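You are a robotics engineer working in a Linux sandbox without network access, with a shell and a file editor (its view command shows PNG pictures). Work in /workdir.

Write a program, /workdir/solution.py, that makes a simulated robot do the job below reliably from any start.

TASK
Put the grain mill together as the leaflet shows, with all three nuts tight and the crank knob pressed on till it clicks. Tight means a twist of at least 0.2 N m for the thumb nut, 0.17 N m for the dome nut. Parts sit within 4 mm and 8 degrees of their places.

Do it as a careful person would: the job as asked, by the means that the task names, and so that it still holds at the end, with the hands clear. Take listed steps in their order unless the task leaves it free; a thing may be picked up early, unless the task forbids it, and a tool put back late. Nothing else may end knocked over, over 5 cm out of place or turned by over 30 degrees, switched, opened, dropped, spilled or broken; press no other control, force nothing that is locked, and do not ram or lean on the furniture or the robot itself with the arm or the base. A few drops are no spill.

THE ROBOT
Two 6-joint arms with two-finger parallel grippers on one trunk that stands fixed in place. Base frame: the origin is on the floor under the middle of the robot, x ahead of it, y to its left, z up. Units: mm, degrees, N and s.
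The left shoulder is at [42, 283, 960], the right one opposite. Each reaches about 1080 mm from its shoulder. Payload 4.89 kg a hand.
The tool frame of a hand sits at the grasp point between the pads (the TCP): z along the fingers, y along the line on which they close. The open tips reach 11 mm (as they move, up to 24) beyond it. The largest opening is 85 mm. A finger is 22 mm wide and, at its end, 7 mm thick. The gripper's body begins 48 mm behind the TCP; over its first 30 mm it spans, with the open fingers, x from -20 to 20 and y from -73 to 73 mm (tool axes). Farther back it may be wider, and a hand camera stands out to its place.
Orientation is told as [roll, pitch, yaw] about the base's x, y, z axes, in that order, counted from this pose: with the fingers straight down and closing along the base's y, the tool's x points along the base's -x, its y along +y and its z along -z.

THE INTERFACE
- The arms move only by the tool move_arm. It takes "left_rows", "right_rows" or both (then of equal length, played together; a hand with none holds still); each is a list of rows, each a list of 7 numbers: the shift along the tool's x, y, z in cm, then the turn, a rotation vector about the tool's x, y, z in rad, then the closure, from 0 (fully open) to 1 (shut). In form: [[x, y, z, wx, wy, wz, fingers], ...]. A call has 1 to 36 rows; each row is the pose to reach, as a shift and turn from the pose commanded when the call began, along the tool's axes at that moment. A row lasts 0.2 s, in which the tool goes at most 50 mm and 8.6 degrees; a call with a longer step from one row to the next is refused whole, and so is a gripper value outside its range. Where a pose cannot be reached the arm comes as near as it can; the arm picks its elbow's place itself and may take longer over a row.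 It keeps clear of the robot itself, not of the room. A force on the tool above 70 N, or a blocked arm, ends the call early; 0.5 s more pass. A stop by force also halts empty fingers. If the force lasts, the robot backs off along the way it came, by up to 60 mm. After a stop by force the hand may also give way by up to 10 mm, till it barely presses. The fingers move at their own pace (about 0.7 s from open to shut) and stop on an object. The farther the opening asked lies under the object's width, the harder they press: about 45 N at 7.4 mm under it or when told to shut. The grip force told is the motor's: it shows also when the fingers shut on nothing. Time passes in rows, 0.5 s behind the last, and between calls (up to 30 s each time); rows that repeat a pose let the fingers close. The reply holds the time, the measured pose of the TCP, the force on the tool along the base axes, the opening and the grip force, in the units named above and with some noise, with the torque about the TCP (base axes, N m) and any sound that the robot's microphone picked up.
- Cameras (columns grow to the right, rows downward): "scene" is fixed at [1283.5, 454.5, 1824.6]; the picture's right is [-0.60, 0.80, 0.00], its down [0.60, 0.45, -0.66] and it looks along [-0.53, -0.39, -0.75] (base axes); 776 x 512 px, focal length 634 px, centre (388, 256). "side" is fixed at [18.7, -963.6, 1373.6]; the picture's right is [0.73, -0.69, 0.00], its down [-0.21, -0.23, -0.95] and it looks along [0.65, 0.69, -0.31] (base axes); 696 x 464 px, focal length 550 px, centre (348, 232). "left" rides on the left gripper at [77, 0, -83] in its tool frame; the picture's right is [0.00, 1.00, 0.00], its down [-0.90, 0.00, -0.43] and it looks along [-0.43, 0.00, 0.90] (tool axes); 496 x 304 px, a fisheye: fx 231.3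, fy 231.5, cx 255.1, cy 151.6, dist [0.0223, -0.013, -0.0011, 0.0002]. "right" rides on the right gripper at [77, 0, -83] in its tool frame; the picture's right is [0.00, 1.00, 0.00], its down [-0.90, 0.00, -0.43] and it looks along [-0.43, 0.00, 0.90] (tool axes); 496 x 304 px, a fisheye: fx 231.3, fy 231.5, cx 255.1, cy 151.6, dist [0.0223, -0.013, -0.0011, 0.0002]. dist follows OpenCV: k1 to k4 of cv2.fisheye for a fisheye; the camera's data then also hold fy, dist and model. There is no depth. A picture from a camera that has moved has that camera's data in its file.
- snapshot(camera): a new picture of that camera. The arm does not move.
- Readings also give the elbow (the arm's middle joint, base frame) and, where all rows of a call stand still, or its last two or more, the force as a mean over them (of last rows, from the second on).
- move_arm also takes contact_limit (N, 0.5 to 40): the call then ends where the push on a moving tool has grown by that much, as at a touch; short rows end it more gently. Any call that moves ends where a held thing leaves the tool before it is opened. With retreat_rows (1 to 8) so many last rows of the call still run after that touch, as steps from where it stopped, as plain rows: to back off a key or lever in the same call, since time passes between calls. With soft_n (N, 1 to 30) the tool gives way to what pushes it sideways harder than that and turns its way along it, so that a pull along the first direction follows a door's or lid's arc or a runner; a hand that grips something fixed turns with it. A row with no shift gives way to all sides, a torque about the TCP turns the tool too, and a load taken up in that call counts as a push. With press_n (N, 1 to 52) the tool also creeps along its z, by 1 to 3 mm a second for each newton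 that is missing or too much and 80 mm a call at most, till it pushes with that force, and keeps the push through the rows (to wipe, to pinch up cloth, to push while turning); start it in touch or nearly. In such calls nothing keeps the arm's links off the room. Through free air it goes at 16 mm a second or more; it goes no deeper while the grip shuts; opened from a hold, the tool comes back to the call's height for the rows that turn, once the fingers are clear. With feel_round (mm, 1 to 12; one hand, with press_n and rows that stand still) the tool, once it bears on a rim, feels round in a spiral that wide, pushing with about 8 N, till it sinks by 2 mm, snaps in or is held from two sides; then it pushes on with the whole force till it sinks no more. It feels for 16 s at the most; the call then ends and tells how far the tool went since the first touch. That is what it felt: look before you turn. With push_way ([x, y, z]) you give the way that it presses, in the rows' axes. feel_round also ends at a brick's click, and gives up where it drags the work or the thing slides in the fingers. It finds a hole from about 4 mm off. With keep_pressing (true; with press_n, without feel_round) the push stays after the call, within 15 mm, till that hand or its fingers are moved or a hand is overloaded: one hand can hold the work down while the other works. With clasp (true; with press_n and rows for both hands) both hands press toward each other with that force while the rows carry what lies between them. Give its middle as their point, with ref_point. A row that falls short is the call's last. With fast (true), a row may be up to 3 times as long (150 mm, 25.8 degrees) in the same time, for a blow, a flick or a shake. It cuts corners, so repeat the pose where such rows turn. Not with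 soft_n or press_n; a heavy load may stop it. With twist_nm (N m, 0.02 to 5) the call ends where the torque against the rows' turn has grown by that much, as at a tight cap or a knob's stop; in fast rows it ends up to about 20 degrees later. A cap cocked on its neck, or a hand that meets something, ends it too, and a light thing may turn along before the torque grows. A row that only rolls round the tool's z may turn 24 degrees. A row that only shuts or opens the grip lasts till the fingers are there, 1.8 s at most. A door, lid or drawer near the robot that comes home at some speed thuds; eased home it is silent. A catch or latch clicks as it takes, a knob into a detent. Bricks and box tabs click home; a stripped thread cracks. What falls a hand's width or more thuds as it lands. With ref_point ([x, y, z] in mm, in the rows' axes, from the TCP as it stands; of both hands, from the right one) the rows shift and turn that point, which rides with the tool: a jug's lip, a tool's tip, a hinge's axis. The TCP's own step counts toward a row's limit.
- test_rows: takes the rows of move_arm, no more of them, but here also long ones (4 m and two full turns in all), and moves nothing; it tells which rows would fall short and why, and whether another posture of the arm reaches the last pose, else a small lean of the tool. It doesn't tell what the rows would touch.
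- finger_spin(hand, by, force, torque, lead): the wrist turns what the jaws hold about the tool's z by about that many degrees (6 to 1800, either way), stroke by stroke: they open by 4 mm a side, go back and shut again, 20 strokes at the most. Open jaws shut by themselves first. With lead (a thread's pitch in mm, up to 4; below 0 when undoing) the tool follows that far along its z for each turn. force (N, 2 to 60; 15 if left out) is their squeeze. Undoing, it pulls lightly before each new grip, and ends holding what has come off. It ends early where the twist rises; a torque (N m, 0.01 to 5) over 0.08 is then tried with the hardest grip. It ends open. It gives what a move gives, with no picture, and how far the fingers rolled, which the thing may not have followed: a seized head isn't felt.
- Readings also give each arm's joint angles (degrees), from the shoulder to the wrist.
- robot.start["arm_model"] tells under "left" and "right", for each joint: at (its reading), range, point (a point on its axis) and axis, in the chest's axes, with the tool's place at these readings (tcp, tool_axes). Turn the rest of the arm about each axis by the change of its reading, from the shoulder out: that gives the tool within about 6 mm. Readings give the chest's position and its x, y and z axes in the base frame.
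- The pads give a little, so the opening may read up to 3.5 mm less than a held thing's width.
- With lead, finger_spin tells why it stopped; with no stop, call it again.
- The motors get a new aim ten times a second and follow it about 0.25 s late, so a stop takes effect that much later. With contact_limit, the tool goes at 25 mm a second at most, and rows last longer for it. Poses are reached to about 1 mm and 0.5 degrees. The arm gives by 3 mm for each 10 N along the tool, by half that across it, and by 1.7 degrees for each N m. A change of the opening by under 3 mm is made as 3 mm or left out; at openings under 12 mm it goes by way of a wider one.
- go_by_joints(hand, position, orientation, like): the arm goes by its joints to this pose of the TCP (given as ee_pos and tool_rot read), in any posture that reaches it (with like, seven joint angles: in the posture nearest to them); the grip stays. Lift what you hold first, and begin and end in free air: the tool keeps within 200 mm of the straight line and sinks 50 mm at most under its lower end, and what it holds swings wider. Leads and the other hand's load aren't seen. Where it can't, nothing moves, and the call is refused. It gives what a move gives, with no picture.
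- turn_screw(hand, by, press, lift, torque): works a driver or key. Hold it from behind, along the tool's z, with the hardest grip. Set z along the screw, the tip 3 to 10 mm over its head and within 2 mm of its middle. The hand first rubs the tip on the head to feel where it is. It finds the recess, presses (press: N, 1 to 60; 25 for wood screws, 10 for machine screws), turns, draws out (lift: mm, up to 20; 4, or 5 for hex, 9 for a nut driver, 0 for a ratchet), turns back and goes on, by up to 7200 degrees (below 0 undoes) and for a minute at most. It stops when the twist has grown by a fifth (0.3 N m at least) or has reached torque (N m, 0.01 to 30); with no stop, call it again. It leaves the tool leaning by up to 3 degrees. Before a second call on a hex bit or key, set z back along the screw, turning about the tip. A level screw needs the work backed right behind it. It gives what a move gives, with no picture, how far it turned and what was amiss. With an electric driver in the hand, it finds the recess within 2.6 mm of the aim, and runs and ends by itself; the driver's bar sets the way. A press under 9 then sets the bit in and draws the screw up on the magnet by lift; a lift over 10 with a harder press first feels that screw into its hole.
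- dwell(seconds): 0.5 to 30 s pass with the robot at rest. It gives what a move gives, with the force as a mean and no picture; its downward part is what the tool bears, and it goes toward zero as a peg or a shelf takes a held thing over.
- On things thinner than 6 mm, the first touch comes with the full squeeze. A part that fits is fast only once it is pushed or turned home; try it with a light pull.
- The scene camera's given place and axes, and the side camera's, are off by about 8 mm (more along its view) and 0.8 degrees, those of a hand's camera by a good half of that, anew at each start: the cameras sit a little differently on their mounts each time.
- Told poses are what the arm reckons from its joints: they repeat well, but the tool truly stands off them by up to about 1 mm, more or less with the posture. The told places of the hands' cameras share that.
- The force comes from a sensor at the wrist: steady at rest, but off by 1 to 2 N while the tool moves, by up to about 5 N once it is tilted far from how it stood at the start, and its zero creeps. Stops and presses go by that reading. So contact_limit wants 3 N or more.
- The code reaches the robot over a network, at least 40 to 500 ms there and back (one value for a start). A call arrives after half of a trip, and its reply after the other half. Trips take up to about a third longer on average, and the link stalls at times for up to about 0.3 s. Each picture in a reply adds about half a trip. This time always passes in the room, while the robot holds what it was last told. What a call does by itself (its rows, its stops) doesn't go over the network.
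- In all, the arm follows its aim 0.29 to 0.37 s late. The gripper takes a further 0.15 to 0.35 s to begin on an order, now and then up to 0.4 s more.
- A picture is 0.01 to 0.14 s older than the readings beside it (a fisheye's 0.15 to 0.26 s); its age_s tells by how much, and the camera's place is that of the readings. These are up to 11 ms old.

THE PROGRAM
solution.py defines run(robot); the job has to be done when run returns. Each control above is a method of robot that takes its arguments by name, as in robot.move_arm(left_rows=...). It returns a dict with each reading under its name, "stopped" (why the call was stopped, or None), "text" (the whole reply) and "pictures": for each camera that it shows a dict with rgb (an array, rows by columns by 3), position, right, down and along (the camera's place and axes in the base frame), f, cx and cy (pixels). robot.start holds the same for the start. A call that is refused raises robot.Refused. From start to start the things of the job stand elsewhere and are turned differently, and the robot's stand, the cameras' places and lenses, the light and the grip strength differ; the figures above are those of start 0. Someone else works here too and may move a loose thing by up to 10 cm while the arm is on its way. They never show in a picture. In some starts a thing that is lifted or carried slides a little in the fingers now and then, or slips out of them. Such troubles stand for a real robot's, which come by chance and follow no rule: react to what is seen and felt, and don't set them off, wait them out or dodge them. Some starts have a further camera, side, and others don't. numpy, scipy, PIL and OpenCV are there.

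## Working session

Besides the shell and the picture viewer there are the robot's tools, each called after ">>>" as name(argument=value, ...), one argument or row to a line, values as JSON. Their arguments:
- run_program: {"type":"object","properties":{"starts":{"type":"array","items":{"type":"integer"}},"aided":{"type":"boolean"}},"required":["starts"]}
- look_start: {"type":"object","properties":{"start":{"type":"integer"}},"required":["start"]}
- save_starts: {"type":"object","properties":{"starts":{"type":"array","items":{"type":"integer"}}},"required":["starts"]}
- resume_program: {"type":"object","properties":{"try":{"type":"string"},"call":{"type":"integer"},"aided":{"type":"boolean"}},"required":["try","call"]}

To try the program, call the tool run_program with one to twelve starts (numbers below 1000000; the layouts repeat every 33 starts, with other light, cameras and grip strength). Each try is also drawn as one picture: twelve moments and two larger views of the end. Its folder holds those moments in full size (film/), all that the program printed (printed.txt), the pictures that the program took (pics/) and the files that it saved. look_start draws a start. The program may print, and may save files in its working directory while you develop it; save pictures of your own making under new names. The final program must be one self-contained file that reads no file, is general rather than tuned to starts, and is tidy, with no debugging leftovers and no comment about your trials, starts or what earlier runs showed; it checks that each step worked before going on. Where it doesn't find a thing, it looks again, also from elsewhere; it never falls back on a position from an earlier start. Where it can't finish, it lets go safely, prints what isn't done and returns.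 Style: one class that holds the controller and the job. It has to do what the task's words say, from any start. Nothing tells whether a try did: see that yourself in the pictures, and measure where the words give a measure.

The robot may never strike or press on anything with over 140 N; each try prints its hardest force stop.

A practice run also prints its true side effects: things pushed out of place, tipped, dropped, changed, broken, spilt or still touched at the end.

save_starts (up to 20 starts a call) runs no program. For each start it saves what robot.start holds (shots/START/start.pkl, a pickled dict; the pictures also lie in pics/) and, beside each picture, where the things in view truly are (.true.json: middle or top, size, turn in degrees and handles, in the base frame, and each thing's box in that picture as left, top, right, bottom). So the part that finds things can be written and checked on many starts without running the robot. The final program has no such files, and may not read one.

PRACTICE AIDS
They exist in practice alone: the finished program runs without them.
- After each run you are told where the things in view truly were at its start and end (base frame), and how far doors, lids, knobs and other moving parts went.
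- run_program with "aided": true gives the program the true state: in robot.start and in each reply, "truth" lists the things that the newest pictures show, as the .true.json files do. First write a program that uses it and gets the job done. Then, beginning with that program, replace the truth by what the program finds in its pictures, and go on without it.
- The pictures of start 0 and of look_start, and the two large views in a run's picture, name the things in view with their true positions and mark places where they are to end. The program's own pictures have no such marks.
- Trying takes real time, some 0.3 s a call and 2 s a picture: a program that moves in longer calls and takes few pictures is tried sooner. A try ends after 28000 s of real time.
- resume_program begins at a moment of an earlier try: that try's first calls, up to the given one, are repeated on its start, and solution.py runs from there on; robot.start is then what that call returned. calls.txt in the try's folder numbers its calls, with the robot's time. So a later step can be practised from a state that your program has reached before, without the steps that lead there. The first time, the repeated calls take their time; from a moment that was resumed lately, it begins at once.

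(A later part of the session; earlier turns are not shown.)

```bash
cd /workdir && wc -l src/*.py && cat mk.sh && cat src/f_look.py
```

```text
   237 src/a_geom.py
   156 src/b_parts.py
   145 src/c_see.py
   203 src/c_shape.py
    84 src/d_fit.py
   283 src/d_search.py
   320 src/e_motion.py
   314 src/f_look.py
   273 src/g_handle.py
   348 src/h_job.py
   102 src/x_dev.py
    24 src/y_data.py
    10 src/y_exp.py
     4 src/y_full.py
    20 src/y_servo.py
  2523 total
#!/bin/bash
cd /workdir/src && cat a_geom.py b_parts.py $(ls c_*.py d_*.py 2>/dev/null) e_motion.py $(ls f_*.py g_*.py h_*.py 2>/dev/null) x_dev.py ${1:-y_full.py} > ../solution.py && cd .. && python3 -c "import solution"

    # ------------------------------------------------------------ looking

    def snapshot(self, hand):
        picture = self.robot.snapshot(camera=hand)["pictures"][hand]
        return new_view(picture, compose(told_eye(picture), inverse(self.told_mount[hand])), self.opening(hand))

    def look(self, hand):
        """Takes a view; what the hand holds is measured in it and then left out of it."""
        view, hold = develop(self.snapshot(hand), self.mount[hand]), self.held[hand]
        self.idle_force[hand] = self.force(hand)[2]
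        if hold:
            self.gauge(hold, view, self.mount[hand])
            blank_out(view.clear, view, hold.part.shape, compose(view.tool, hold.pose))
        return view

    def gauge(self, hold, view, mount):
        """Measures how a part lies in the fingers: as it was gripped, unless it has clearly slid, swung or drooped.

        One view tells little about distance, so the fits stay close to what they start from."""
        shape, sights, down = hold.part.shape, [(view, mount)], -view.tool[1][2]
        pads, sag = vec(0, 0, tip_reach(hold.width) - 11), unit(down * [1, 0, 1])
        overhang = point_of(hold.gripped, shape.centre)[1]
        by_wall, hinge = abs(overhang) > 20, unit(np.cross((0, overhang, 0), down) + 1e-9)
        changes = (product((0, 3, 6, 10), (0, -5, 5, -11, 11), (0, 2.5, 5, 7.5, 10)) if by_wall
                   else product((0, 2, 4, 6, 8.5, 11, 14), (0, -7, 7, -14, 14, -22, 22), (0,)))
        fits = []
        for slide, swing, droop in changes:
            start = compose((pads + slide * sag, turn(droop * hinge) @ rot_y(swing)), raised(hold.gripped, -pads[2]))
            pose = fit(shape, start, sights, SNUG)
            fits.append(Record(pose=pose, score=edge_score(shape, pose, sights), worth=1 - slide / 100 - abs(swing) / 200))
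        best = max(fits, key=lambda found: found.score * found.worth)
        if best.score > (max(1.25 * fits[0].score, 0.25) if by_wall else max(1.5 * fits[0].score, 0.35)):
            hold.gripped = best.pose
        else:
            best = fits[0]
        hold.pose, hold.score = best.pose, best.score

    def view_pose(self, hand, target, distance, earlier=(), without=(), toward=None):
        """A free pose near the present one that shows the target from a side not seen earlier, or from a given one."""
        spins, leans, extra = [a.ravel() for a in np.meshgrid(np.arange(-180, 180, 15), (0, -20, 20, -35), (0, 40, 90, 150))]
        matrices = rot_z(spins) @ rot_y(leans) @ DOWN
        sights = matrices @ SIGHT
        eyes = target - (distance + extra[:, None]) * sights
        poses = eyes - matrices @ EYE[0], matrices
        centres, radii = hand_balls(hand, poses, self.tool_balls(hand))
        reach = np.minimum(reach_margin(hand, poses), reach_margin(hand, raised(poses, 30)))
        free = (reach > 5) & (lift_needed(self.blocks(), centres, radii + 16) <= 0)
        line = target - sights[:, None] * np.arange(30, 200, 8)[:, None]
        screened = (gaps(self.blocks(without), line, 6) < 0).sum(1) > 1
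        rolls = arm_posture(hand, poses).roll - self.wrist(hand)
        cost = extra / 20 + abs(leans) / 15 + abs(rolls) / 45 + 8 * screened + np.maximum(40 - reach, 0) / 20
        for view in earlier:
            cost += np.maximum(35 - angle_between(sights, target - view.eye[0]), 0) / 4
        if toward is not None:
            cost += angle_between(sights, toward) / 2
        for k in np.argsort(cost + 1000 * ~free)[:40]:
            if free[k] and self.route(hand, (poses[0][k], matrices[k])):
                return poses[0][k], matrices[k]
        return None

    def inspect(self, hand, targets, distance, earlier=(), **options):
        """Takes a view of each target, every one from another side."""
        views = []
        self.park(OTHER[hand])
        for target in targets:
            pose = self.view_pose(hand, target, distance, [*earlier, *views][-3:], **options)
            if pose is not None:
                self.travel({hand: pose}, rest=3)
                views.append(self.look(hand))
        return views

    # ------------------------------------------------------------ finding things

    def scene(self, without=()):
        """What a loose thing may rest on, and what may hide it."""
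        def blocks_of(names):
            return [each for name in names if name not in without and self.parts[name].pose is not None
                    for each in part_blocks(self.parts[name].kind, self.parts[name].pose)]

        mill = ["body"] + [name for name in ("bed stone", "runner stone") if self.parts[name].seat is not None]
        fixed = [each for name, pose in self.fixtures.items() if "board" in name for each in part_blocks(FIXTURES[name], pose)]
        return Record(ground=np.array([COUNTER_BLOCK] + fixed + blocks_of(mill)),
                      screens=np.array([COUNTER_BLOCK] + blocks_of(["body", "tray", "casing", "hopper"])))

    def find(self, name, spots, views):
        """The pose of the one thing of this name round the spots."""
        fits = search(LOOKS[name], spots, views, self.scene([name]))
        if not fits or fits[0].score < 0.15:
            raise Trouble(f"the {name} was not found")
        return fits[0].pose

    def identify(self, names, zone, views):
        """Finds loose parts in a zone, the surest first, as each one found makes the rest easier."""
        for least in (0.42, 0.32, 0):
            missing = [self.parts[name] for name in names if self.parts[name].pose is None]
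            if not missing:
                return
            scene, fits = self.scene(), {}
            known = np.array([COUNTER_BLOCK] + [each for part in self.parts.values() if part.pose is not None
                                                for each in part_blocks(part.kind, part.pose)])
            for part in missing:
                if id(part.look) not in fits:
                    found = search(part.look, sweep(part.look, zone, views, scene, 5), views, scene)
                    fits[id(part.look)] = [each for each in found if gaps(known, each.centre, 0) > 1]
            for name, found in assign({part.name: fits[id(part.look)] for part in missing}).items():
                part = self.parts[name]
                if found.score > max(least, part.look.least):
                    part.pose = found.pose
                    account_for(views, part.shape, part.pose)

    def survey(self):
        """Flies both cameras over the work place, which also shows how they sit on the hands."""
        taken = {hand: [] for hand in SIDE}
        for stop in SURVEY:
            goals = {hand: (vec(x, y, SURVEY_HEIGHT), rot_z(yaw) @ DOWN) for hand, (x, y, yaw) in stop.items()}
            if self.mount:
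                self.travel(goals, rest=3)
            else:
                self.glide(goals, 42, rest=3)
            for hand in SIDE:
                taken[hand].append(self.snapshot(hand))
        self.mount = self.mount or {hand: calibrate(taken[hand]) for hand in SIDE}
        return [develop(view, self.mount[hand]) for hand in SIDE for view in taken[hand]]

    def take_stock(self):
        """Finds the body, the boards, what stands round them, and the parts."""
        views = self.survey()
        self.body.pose = self.find("body", sweep(LOOKS["body"], WORK_PLACE, views, self.scene(), 3), views)
        beside = self.body.pose[0][:2] + [[-80, -310], [80, -150]]
        board = self.find("small board", sweep(LOOKS["small board"], beside, views, self.scene(), 3), views)
        for name, fixture in FIXTURES.items():
            self.fixtures[name] = self.find(name, [board[0] + fixture.place + SHAPES[name].centre], views)
        self.parts["spindle"].pose = self.spindle_in_block(views)
        self.sort_out(views)

    def spindle_in_block(self, views):
        board = self.fixtures["long board"]
        return self.find("spindle", [point_of(board, (60, -55, 96))], views)[0], board[1]

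    def sort_out(self, views):
        """Finds the parts whose places are not known, on and round the two boards."""
        small, long = self.fixtures["small board"], self.fixtures["long board"]
        self.discount(views)
        self.identify(BIG_PARTS, long[0][:2] + [[-130, -280], [130, 300]], views)
        zone = small[0][:2] + [[-130, -190], [150, 170]]
        self.identify(LONG_PARTS, zone, views)
        if any(self.parts[name].pose is None for name in LONG_PARTS + SMALL_PARTS):
            near = self.inspect("right", carried(small, vec(-60, 10, 18, -60, -70, 18, 80, -70, 18, 80, 10, 18).reshape(4, 3)), 190)
            self.discount(near)
            self.identify(LONG_PARTS + SMALL_PARTS, zone, views + near)

    def discount(self, views):
        """Leaves what is known out of the search in these views."""
        for name in ("sponge", "leaflet"):
            account_for(views, SHAPES[name], self.fixtures[name])
        for part in self.parts.values():
            if part.pose is not None:
                account_for(views, part.shape, part.pose)

    def hunt(self, part, last, attempt):
        """Looks for a part that is not where it was: round its last place, then everywhere."""
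        part.pose = None
        if last is not None and attempt < 2:
            hand, middle = nearer_hand(last), np.append(last[:2], MAT + 15)
            ring = middle + circle(60, 0, 3 + attempt)
            views = self.inspect(hand, ring, 240 + 40 * attempt, part.views)
            self.discount(views)
            self.identify([part.name], middle[:2] + np.array([[-1, -1], [1, 1]]) * (130 + 90 * attempt), views)
            return
        for name in BIG_PARTS + LONG_PARTS + SMALL_PARTS:
            if self.parts[name].seat is None:
                self.parts[name].pose = None
        views = self.survey()
        self.sort_out(views)
        self.identify([part.name], self.fixtures["small board"][0][:2] + [[-130, -280], [300, 950]], views)

    def confirm(self, part, hand):
        """Measures a loose part from two sides, or four if in doubt how it lies; tells whether it is where it was."""
        centre, scene, views = point_of(part.pose, part.shape.centre), self.scene([part.name]), []
        for _ in range(2):
            views += self.inspect(hand, [centre] * 2, 125 + 0.8 * part.shape.size, views or part.views, without=[part.name])
            fits = search(part.look, [centre], views, scene, part.look.reach + 8, 30 if part.shape.size < 50 else 6)
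            if not fits or fits[0].score < 0.7 * part.look.least or not in_doubt(fits, part.kind.reversible):
                break
        part.views = views
        if not fits or fits[0].score < part.look.least:
            return False
        kind = PART_KINDS[part.name]
        for rival in [rival for group in LOOKALIKES if kind in group for rival in group if rival != kind]:
            if search(LOOKS[rival], [fits[0].centre], views, scene)[0].score > 1.3 * fits[0].score:
                return False
        part.pose = self.keyed(part, fits[0].pose)
        return True

    def keyed(self, part, pose):
        """The spindle's squares are too small to see; they lie as the block holds them."""
        return (pose[0], self.fixtures["long board"][1]) if part.name == "spindle" else pose

    def locate(self, part, hand=None):
        """Makes sure of a loose part's pose, searching for it where it has gone."""
        last = part.lost_at
        for attempt in range(4):
            if part.pose is not None:
                last = part.pose[0]
                if self.confirm(part, hand if hand and not attempt else nearer_hand(last)):
                    return
            if attempt < 3:
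                self.hunt(part, last, attempt)
        raise Trouble(f"the {part.name} was not found")

    # ------------------------------------------------------------ measuring the mill

    def set_mill(self, pose):
        self.body.pose = pose
        for part in self.parts.values():
            if part.seat is not None:
                part.pose = compose(pose, part.seat)

    def in_mill(self, part, pose, focus=None):
        """The shape of a part at a pose, with the rest of the mill round it."""
        return amid(part.shape, [(other.shape, compose(inverse(pose), other.pose)) for other in self.parts.values()
                                 if other is not part and (other is self.body or other.seat is not None)], focus)

    def measure(self, part, views, slack, focus=None, spread=3, start=None):
        """Fits a part of the mill among the others; gives its pose and how well it shows there."""
        start = start or part.pose
        shape, sights = self.in_mill(part, part.pose if part is self.body else start, focus), sights_of(views)
        pose = fit(shape, start, sights, slack, spreads=(spread, 2.5, 2, 1.5, 1, 1))
        return Record(pose=pose, score=edge_score(shape, pose, sights))

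    def measure_mill(self, views, shifts=((0, 0),), reach=18, spin=10):
        """Fits the mill where it was; where that is not borne out, scans for it so far round places shifted so."""
        def worth(found):
            return found.score * min(edges_in_view(shape, found.pose, sights) / 80, 1)

        shape, sights = self.in_mill(self.body, self.body.pose), sights_of(views)
        last = placed(*self.body.pose[0][:2], COUNTER, yaw_of(self.body.pose[1]))
        if edges_in_view(shape, last, sights) < 40 and not self.mill_lost:
            return
        found = self.measure(self.body, views, (1.5, 1.5, 0.02, 0.01, 0.01, 1), start=last)
        if views and found.score < 0.62:
            turns = last[1] @ yaws(5, spin + 1, -spin)
            hits = [hit for shift in shifts for hit in scan(shape, last[0] + (*shift, 0), turns, [COUNTER], sights, reach)[:3]]
            starts = [last] + [pose for _, pose in sorted(hits, key=lambda hit: -hit[0])[:4]]
            other = max((self.measure(self.body, views, (4, 4, 0.02, 0.01, 0.01, 3), None, spread, start)
                         for start in starts for spread in (3, 6)), key=worth)
            found = other if worth(other) > max(1.22 * found.score, 0.36) else found
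        self.mill_lost = found.score < 0.27
        if self.mill_lost:
            raise Trouble("the mill is not where it was")
        self.set_mill(found.pose)

    def find_mill_again(self):
        last = self.body.pose[0]
        views = self.inspect(nearer_hand(last), last + circle(60, 75, 3), 330)
        self.measure_mill(views, list(product((-80, 0, 80), repeat=2)), 42, 40)

    def measure_seat(self, step, views):
        """The pose of a step's seat, going by what shows round its mouth, and how well that shows."""
        self.measure_mill(views)
        if step.on == "crank":
            self.measure_spin(self.parts["crank"], views, range(-12, 13, 6))
        found = self.measure(self.parts[step.on], views, FIRM, (step.mouth, step.around))
        return Record(pose=compose(found.pose, step.seat), score=found.score)

    def measure_spin(self, part, views, spins, focus=None):
        """Finds how a part is turned about the spindle, trying these turns from how it was."""
        fits = [self.measure(part, views, (1, 1, 0.5, 0.3, 0.3, 5), focus, 4, compose(part.pose, placed(yaw=spin)))
                for spin in spins]
        best = max(fits, key=lambda found: found.score * (0.3 + paint_score(part.shape, found.pose, sights_of(views))))
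        self.seat(part, placed(*part.seat[0], yaw_of(self.body.pose[1].T @ best.pose[1])))

    def seat(self, part, seat):
        """Counts a part as sitting so in the mill's frame."""
        part.seat, part.pose = seat, compose(self.body.pose, seat)

    def look_at(self, part, count=2, earlier=()):
        """Views of a part of the mill, with the mill measured anew."""
        top = point_of(part.pose, part.shape.centre * [1, 1, 2])
        views = self.inspect(self.nearest_hand(top), [top] * count, 115 + 0.6 * part.shape.size, earlier, without=[part.name])
        self.measure_mill(views)
        return views

    def nearest_hand(self, point):
        return min(SIDE, key=lambda hand: np.linalg.norm(self.aim[hand][0] - point))

    def check_seat(self, part):
        """Makes sure by sight that a part sits in its seat; gives the views."""
        views = []
        for again in (False, True):
            views += self.look_at(part, earlier=views)
            fits = [self.measure(part, views, (2.5, 2.5, 2.5, 4, 4, 3), start=raised(part.pose, lift))
                    for lift in ((0, 4, 8, 14, 21) if again else (0,))]
            found = max(fits, key=lambda found: found.score)
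            shift, matrix = compose(inverse(part.pose), found.pose)
            if found.score > 0.3 and np.linalg.norm(shift * [1, 1, 0.5 if part.name in THREADS else 1]) < 3.2 and slant(matrix) < 7:
                return views
        part.seat, part.views, part.perched = None, [], found.score > 0.3
        part.pose, part.lost_at = found.pose if part.perched else None, part.pose[0]
        raise Trouble(f"the {part.name} is not in its seat")

    def find_front(self):
        """The body looks the same from both sides when seen from above, so its opening is looked into."""
        sides = sorted((compose(self.body.pose, placed(yaw=yaw)) for yaw in (0, 180)), key=lambda pose: -pose[1][:, 1] @ (1, 0.3, 0))
        for pose in sides * 2:
            face = point_of(pose, (0, -75, 45))
            views = self.inspect(nearer_hand(face - 100 * pose[1][:, 1]), [face], 230, toward=pose[1][:, 1] - UP)
            ratio = views and angle_between(-pose[1][:, 1], views[0].eye[0] - face) < 58 and darkness(views[0], pose)
            if ratio:
                self.set_mill(pose if ratio < 0.52 else compose(pose, placed(yaw=180)))
                self.measure_mill(views)
                return
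        raise Trouble("the body's opening was not seen")
```

```bash
cd /workdir && cat src/g_handle.py
```

```text
    # ------------------------------------------------------------ taking and setting down

    def still_there(self, plan):
        """Looks at a part from just over its grip and corrects the plan; tells whether the part shows where it was."""
        part = plan.part
        before, after = sights_of(part.views), sights_of([self.look(plan.hand)])
        scene = self.scene([part.name])
        pose = self.keyed(part, refit(part.look, part.pose, before + after, scene).pose)
        if edge_score(part.shape, pose, after) < 0.4 * edge_score(part.shape, pose, before):
            return False
        afloat = hover_height(part.shape, pose, scene.ground)
        pose = raised(pose, -afloat * (abs(afloat) < 2))
        plan.start, part.pose = compose(compose(pose, inverse(part.pose)), plan.start), pose
        return True

    def reach_for(self, part, planner):
        """Brings an open hand over a part that is still where it was seen; gives the plan for the grip, if there is one."""
        doubted, perched, part.perched = None, part.perched, False
        for _ in range(4):
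            plan = part.pose is not None and planner(part)
            if not perched:
                self.locate(part, plan and plan.hand)
                plan = planner(part)
            if not plan:
                return None
            self.park(OTHER[plan.hand])
            self.closure[plan.hand] = closure_for(plan.grip.width + plan.play)
            self.travel({plan.hand: backed_off(compose(plan.start, plan.grip.pose), 40)}, rest=3)
            if perched or self.still_there(plan) or doubted is not None and np.linalg.norm(doubted - part.pose[0]) < 3:
                return plan
            doubted = part.pose[0]
        raise Trouble(f"the {part.name} does not stay in its place")

    def grasp(self, plan):
        """Goes down onto a part from over its grip and takes it up."""
        part, hand, take = plan.part, plan.hand, compose(plan.start, plan.grip.pose)
        self.glide({hand: take}, 5, contact_limit=8)
        if self.miss(hand, take) < 4:
            self.set_jaws([hand], 0)
        if self.miss(hand, take) > 4 or not -3.5 < self.opening(hand) - plan.grip.width < 2:
            part.misses.append(take[1])
            raise Trouble(f"the grip on the {part.name} missed")
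        planned = inverse(plan.grip.pose)
        pose = compose(inverse(self.pose(hand)), plan.start)[0] * [1, 0, 1] + planned[0] * [0, 1, 0], planned[1]
        self.held[hand] = Record(part=part, pose=pose, gripped=pose, width=self.opening(hand), drop=plan.grip.drop,
                                 origin=plan.start)
        self.shift(hand, 36 * UP, 8, rest=0)

    def make_room(self, part):
        """Moves a part that cannot be taken straight to its seat, or else what is next to it, to a free place."""
        loose = [other for other in self.parts.values() if other.seat is None and other.pose is not None
                 and other.name not in ("body", "spindle") and np.linalg.norm(other.pose[0] - part.pose[0]) < 110]
        for other in sorted(loose, key=lambda other: np.linalg.norm(other.pose[0] - part.pose[0])):
            plan = self.plan_move(other) and self.reach_for(other, self.plan_move)
            if plan:
                self.grasp(plan)
                self.held[plan.hand].origin = plan.goal
                self.let_go(plan.hand)
                other.views, other.misses = [], []
                return
        raise Trouble(f"there is no room to grip the {part.name}")

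    def pick(self, part):
        """Takes a part up, so that it can go into its seat; gives the hand that holds it."""
        for _ in range(4):
            plan = self.reach_for(part, self.plan_step)
            if plan:
                self.grasp(plan)
                return plan.hand
            self.make_room(part)
        raise Trouble(f"the {part.name} cannot be gripped")

    def holding_at(self, hand, pose, height=0.0):
        """The tool pose that holds the part so high over a pose."""
        return raised(compose(pose, inverse(self.held[hand].pose)), height)

    def descend(self, hand, goal, gates, lowest):
        """Lets the held part down over a goal till it touches, slowly at the gates; tells how high it then is."""
        heights = np.arange(self.held_pose(hand)[0][2] - goal[0][2], lowest - 1, -1.0)
        if len(heights) > 1:
            slow = (abs(heights[1:, None] - gates).min(1) < 4) | (heights[1:] < lowest + 10)
            positions, matrix = self.holding_at(hand, goal, heights)
            way = positions, np.array([matrix] * len(heights)), np.where(slow, 1.3, 5)
            self.play(self.paced({hand: way}, 1), contact_limit=5)
        return self.held_pose(hand)[0][2] - goal[0][2]

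    def release(self, hand):
        hold, pose = self.held[hand], self.held_pose(hand)
        self.held[hand], hold.part.pose = None, pose
        self.set_jaws([hand], max(hold.width + 9, 14))

    def let_go(self, hand):
        """Puts what a hand holds back where it was taken, or takes the fingers off what they grip."""
        hold = self.held[hand]
        if hold:
            self.travel({hand: self.holding_at(hand, hold.origin, 36)})
            self.descend(hand, hold.origin, vec(30, 12), -4)
            self.release(hand)
        elif self.closure[hand] == 1 and self.opening(hand) > 2:
            self.set_jaws([hand], self.opening(hand) + 9)

    # ------------------------------------------------------------ putting parts in

    def best_spin(self, hand, step):
        """How to turn the held part in its seat, so that the hand has room and reach."""
        hold = self.held[hand]
        kind = hold.part.kind
        puts = self.holding_at(hand, spun([self.seat_of(step)], kind.fits), hold.drop)
        score = self.rate(hand, puts, (hold.width, hold.width + 8), self.blocks(), step.rise + 2)
        score -= abs(arm_posture(hand, puts).roll - self.wrist(hand)) / 120
        if score.max() == -np.inf:
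            raise Trouble(f"the {step.name} cannot be put in from this grip")
        return kind.fits[score.argmax()]

    def peer_past(self, hand, step, goal):
        """Looks at a seat with the held part drawn aside, from over everything that the mill could put in the way."""
        over, balls = self.holding_at(hand, goal, step.gates.max()), self.held[hand].part.kind.balls
        away = unit(over[1][:, 0] * [-1, -1, 0])
        aside = over[0] + away * (20 + (balls[:, 3] - balls[:, :3] @ goal[1].T @ away).max()), over[1]
        centres, radii = hand_balls(hand, aside, self.tool_balls(hand))
        least = max(lift_needed(self.blocks(), centres, radii + 12), 0)
        for lift in (max(COUNTER + 205 - (centres[:, 2] - radii).min(), least), least):
            if self.route(hand, raised(aside, lift)):
                self.travel({hand: raised(aside, lift)}, rest=3)
                return [self.look(hand)]
        return []

    def aim_at_seat(self, hand, step):
        """Brings the held part over its seat and measures both; gives the pose that it is to take."""
        spin = placed(yaw=self.best_spin(hand, step))
        views = self.peer_past(hand, step, compose(self.seat_of(step), spin))
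        seat = self.measure_seat(step, views)
        if seat.score < 0.2:
            views += self.inspect(hand, [point_of(self.parts[step.on].pose, step.mouth)], 230, views)
            seat = self.measure_seat(step, views)
        self.travel({hand: self.holding_at(hand, compose(seat.pose, spin), step.rise)}, rest=3)
        goal = compose(self.measure_seat(step, views + [self.look(hand)]).pose, spin)
        self.settle(hand, self.holding_at(hand, goal, step.rise))
        return goal

    def wiggle(self, hand):
        """Twists the held part to and fro under a light push, till its square drops in."""
        start = self.held_pose(hand)
        for first, last in ((0, 48), (48, -48), (-48, 0)):
            now = self.held_pose(hand)[0], start[1]
            angles = np.linspace(first, last, abs(last - first) // 4 + 1)[1:]
            self.bear_along(hand, 3, self.holding_at(hand, spun([now], angles)))
            if start[0][2] - self.held_pose(hand)[0][2] > 3:
                return

    def circle_in(self, hand):
        """Slides the held part round in widening circles under a light push, till it sinks."""
        top = self.pose(hand)[0][2]
        for radius in (1.6, 2.5, 3.4, 4.3):
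            position, matrix = self.aim[hand]
            ring = position + np.vstack([circle(radius, 0, int(8 * radius)), np.zeros((2, 3))])
            self.bear_along(hand, 3.5, (ring, np.array([matrix] * len(ring))))
            if top - self.pose(hand)[0][2] > 2.2:
                return

    def is_caught(self, hand, shake):
        """Tells whether the held nut sits on its thread, which keeps it from going sideways."""
        middle, places = self.aim[hand], []
        for across in (shake, -shake, 0):
            goal = middle[0] + across * unit(vec(1, 1, 0)) + 0.8 * UP, middle[1]
            self.glide({hand: goal}, 3, rest=2)
            self.aim[hand] = goal
            places.append(self.pose(hand)[0][:2])
        return np.linalg.norm(places[0] - places[1]) < 2 * shake - 2

    def work_in(self, hand, step, goal):
        """Lowers the held part into its seat, feeling for the way where it catches; tells whether it got there."""
        drop, last, stuck = self.held[hand].drop, step.gates.min(), np.inf
        for _ in range(len(step.gates) + 2):
            height = self.descend(hand, goal, step.gates, drop - 1 if drop else -6)
            jammed = height > stuck - 1.5
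            if step.name in THREADS:
                if height < last + 2 and self.is_caught(hand, THREADS[step.name].shake):
                    return True
            elif height < last - (2 if jammed else 3.5):
                if height > drop + 4:
                    self.press(hand, 7, 8)
                return self.held_pose(hand)[0][2] - goal[0][2] < drop + 12
            if jammed:
                return False
            stuck = height
            if step.keyed and height < last + 3:
                self.wiggle(hand)
            else:
                self.circle_in(hand)
            position, matrix = self.held_pose(hand)
            goal = np.append(position[:2], goal[0][2]), rot_z(yaw_of(matrix))
        return False

    def put_in(self, name):
        """Takes a part and sets it in its seat."""
        step, part = STEPS[name], self.parts[name]
        hand = self.pick(part)
        for _ in range(3):
            goal = self.aim_at_seat(hand, step)
            if self.work_in(hand, step, goal):
                if self.held[hand].drop:
                    self.shift(hand, 1.2 * UP)
                self.release(hand)
                seat = compose(inverse(self.body.pose), self.seat_of(step))
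                self.seat(part, placed(*seat[0], yaw_of(self.body.pose[1].T @ part.pose[1])))
                return
            self.glide({hand: raised(self.aim[hand], goal[0][2] + step.rise - self.held_pose(hand)[0][2])}, 8)
        raise Trouble(f"the {name} does not go into its seat")

    # ------------------------------------------------------------ moving the mill

    @staticmethod
    def spare_reach(pose):
        """How much reach upright hands have to spare over the nuts and the knob of a mill that stands so."""
        spots = carried(pose, np.array([[POST, 0, 248], [-POST, 0, 248], [0, 0, 290], [PIN, 0, 305]]))
        return np.max([reach_margin(hand, (spots, np.broadcast_to(DOWN, spots.shape + (3,)))) for hand in SIDE], 0).min(-1)

    def site_score(self, sites):
        """Rates places for the body, as far as there is a lack of reach over its nuts or of room round it."""
        outline = carried(sites, self.body.kind.balls[self.body.kind.balls[:, 2] == 0, :3])
        small = [each for name in LONG_PARTS + SMALL_PARTS if self.parts[name].pose is not None
                 for each in part_blocks(self.parts[name].kind, self.parts[name].pose)]
        room, elbow_room = (block_offsets(blocks, outline)[0].min((-2, -1), initial=99)
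                            for blocks in (self.blocks(without=["body"])[1:], np.reshape(small, (-1, 8))))
        return Record(reach=self.spare_reach(sites), room=room, elbow_room=elbow_room)

    def best_site(self):
        """A free place between the boards where the nuts are in reach and the opening faces the robot."""
        board = self.fixtures["small board"][0]
        places = np.array([(board[0] + x, board[1] + y, COUNTER) for x in range(-65, 40, 5) for y in range(190, 280, 5)])
        site = self.site_score((places, np.broadcast_to(rot_z(-90), (len(places), 3, 3))))
        score = (1.5 * np.minimum(site.reach, 14) + 3 * np.minimum(site.room, 9) + np.minimum(site.elbow_room, 58)
                 - np.linalg.norm(places - self.body.pose[0], axis=1) / 10)
        return places[score.argmax()], rot_z(-90)

    def carry_mill(self, goal):
        """Lifts the body by its two posts, a hand on each, and sets it down a quarter turn at most from how it was."""
        start = self.body.pose
        share, spin = np.linspace(0, 1, 12), wrap(yaw_of(goal[1]) - yaw_of(start[1]))
        way = start[0] + np.outer(share, (goal[0] - start[0]) * [1, 1, 0]), start[1] @ rot_z(spin * share)
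        balls = self.body.kind.balls
        lift = np.clip(lift_needed(self.blocks(without=["body"])[1:], carried(way, balls[:, :3]), balls[:, 3]).max(), 0, 60) + 10
        grips, backs = {}, {}
        for hand, side in SIDE.items():
            matrix = rot_z(180 + 115 * side) @ rot_y(-40) @ DOWN
            posts = carried(way, vec(side * POST * np.sign(way[1][6, 1, 0]), 0, 172)[None])[:, 0]
            grips[hand] = posts - matrix[:, 2] * (tip_reach(8) - 12), matrix
            backs[hand] = 15 * UP - 40 * matrix[:, 2]
            self.closure[hand] = closure_for(32)
        self.travel({hand: (places[0] + backs[hand], matrix) for hand, (places, matrix) in grips.items()})
        if not self.glide({hand: (places[0], matrix) for hand, (places, matrix) in grips.items()}, 5, contact_limit=8):
            self.set_jaws(SIDE, 0)
        if all(abs(self.opening(hand) - 8) < 3 for hand in SIDE):
            self.glide({hand: raised(self.aim[hand], lift) for hand in SIDE}, 8)
            self.play(self.paced({hand: (places + lift * UP, np.array([matrix] * len(places)), 8)
                                  for hand, (places, matrix) in grips.items()}, 1))
            self.glide({hand: (places[-1] - 1.5 * UP, matrix) for hand, (places, matrix) in grips.items()}, 2.5)
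            self.set_mill((way[0][-1], way[1][-1]))
        self.set_jaws(SIDE, 32)
        self.glide({hand: (self.aim[hand][0] + backs[hand], self.aim[hand][1]) for hand in SIDE})

    def site_mill(self):
        """Turns and moves the body where its nuts would be out of reach, its opening faces away or it crowds the parts."""
        for moves in range(5):
            spin, site = wrap(-90 - yaw_of(self.body.pose[1])), self.site_score(self.body.pose)
            if abs(spin) < 30 and site.reach > 4 and (moves or site.elbow_room > 45):
                return
            goal = self.best_site()
            self.carry_mill(goal if abs(spin) < 105 else (goal[0], self.body.pose[1] @ rot_z(90 * np.sign(spin))))
            self.look_at(self.body)
        raise Trouble("the body could not be brought into reach")
```

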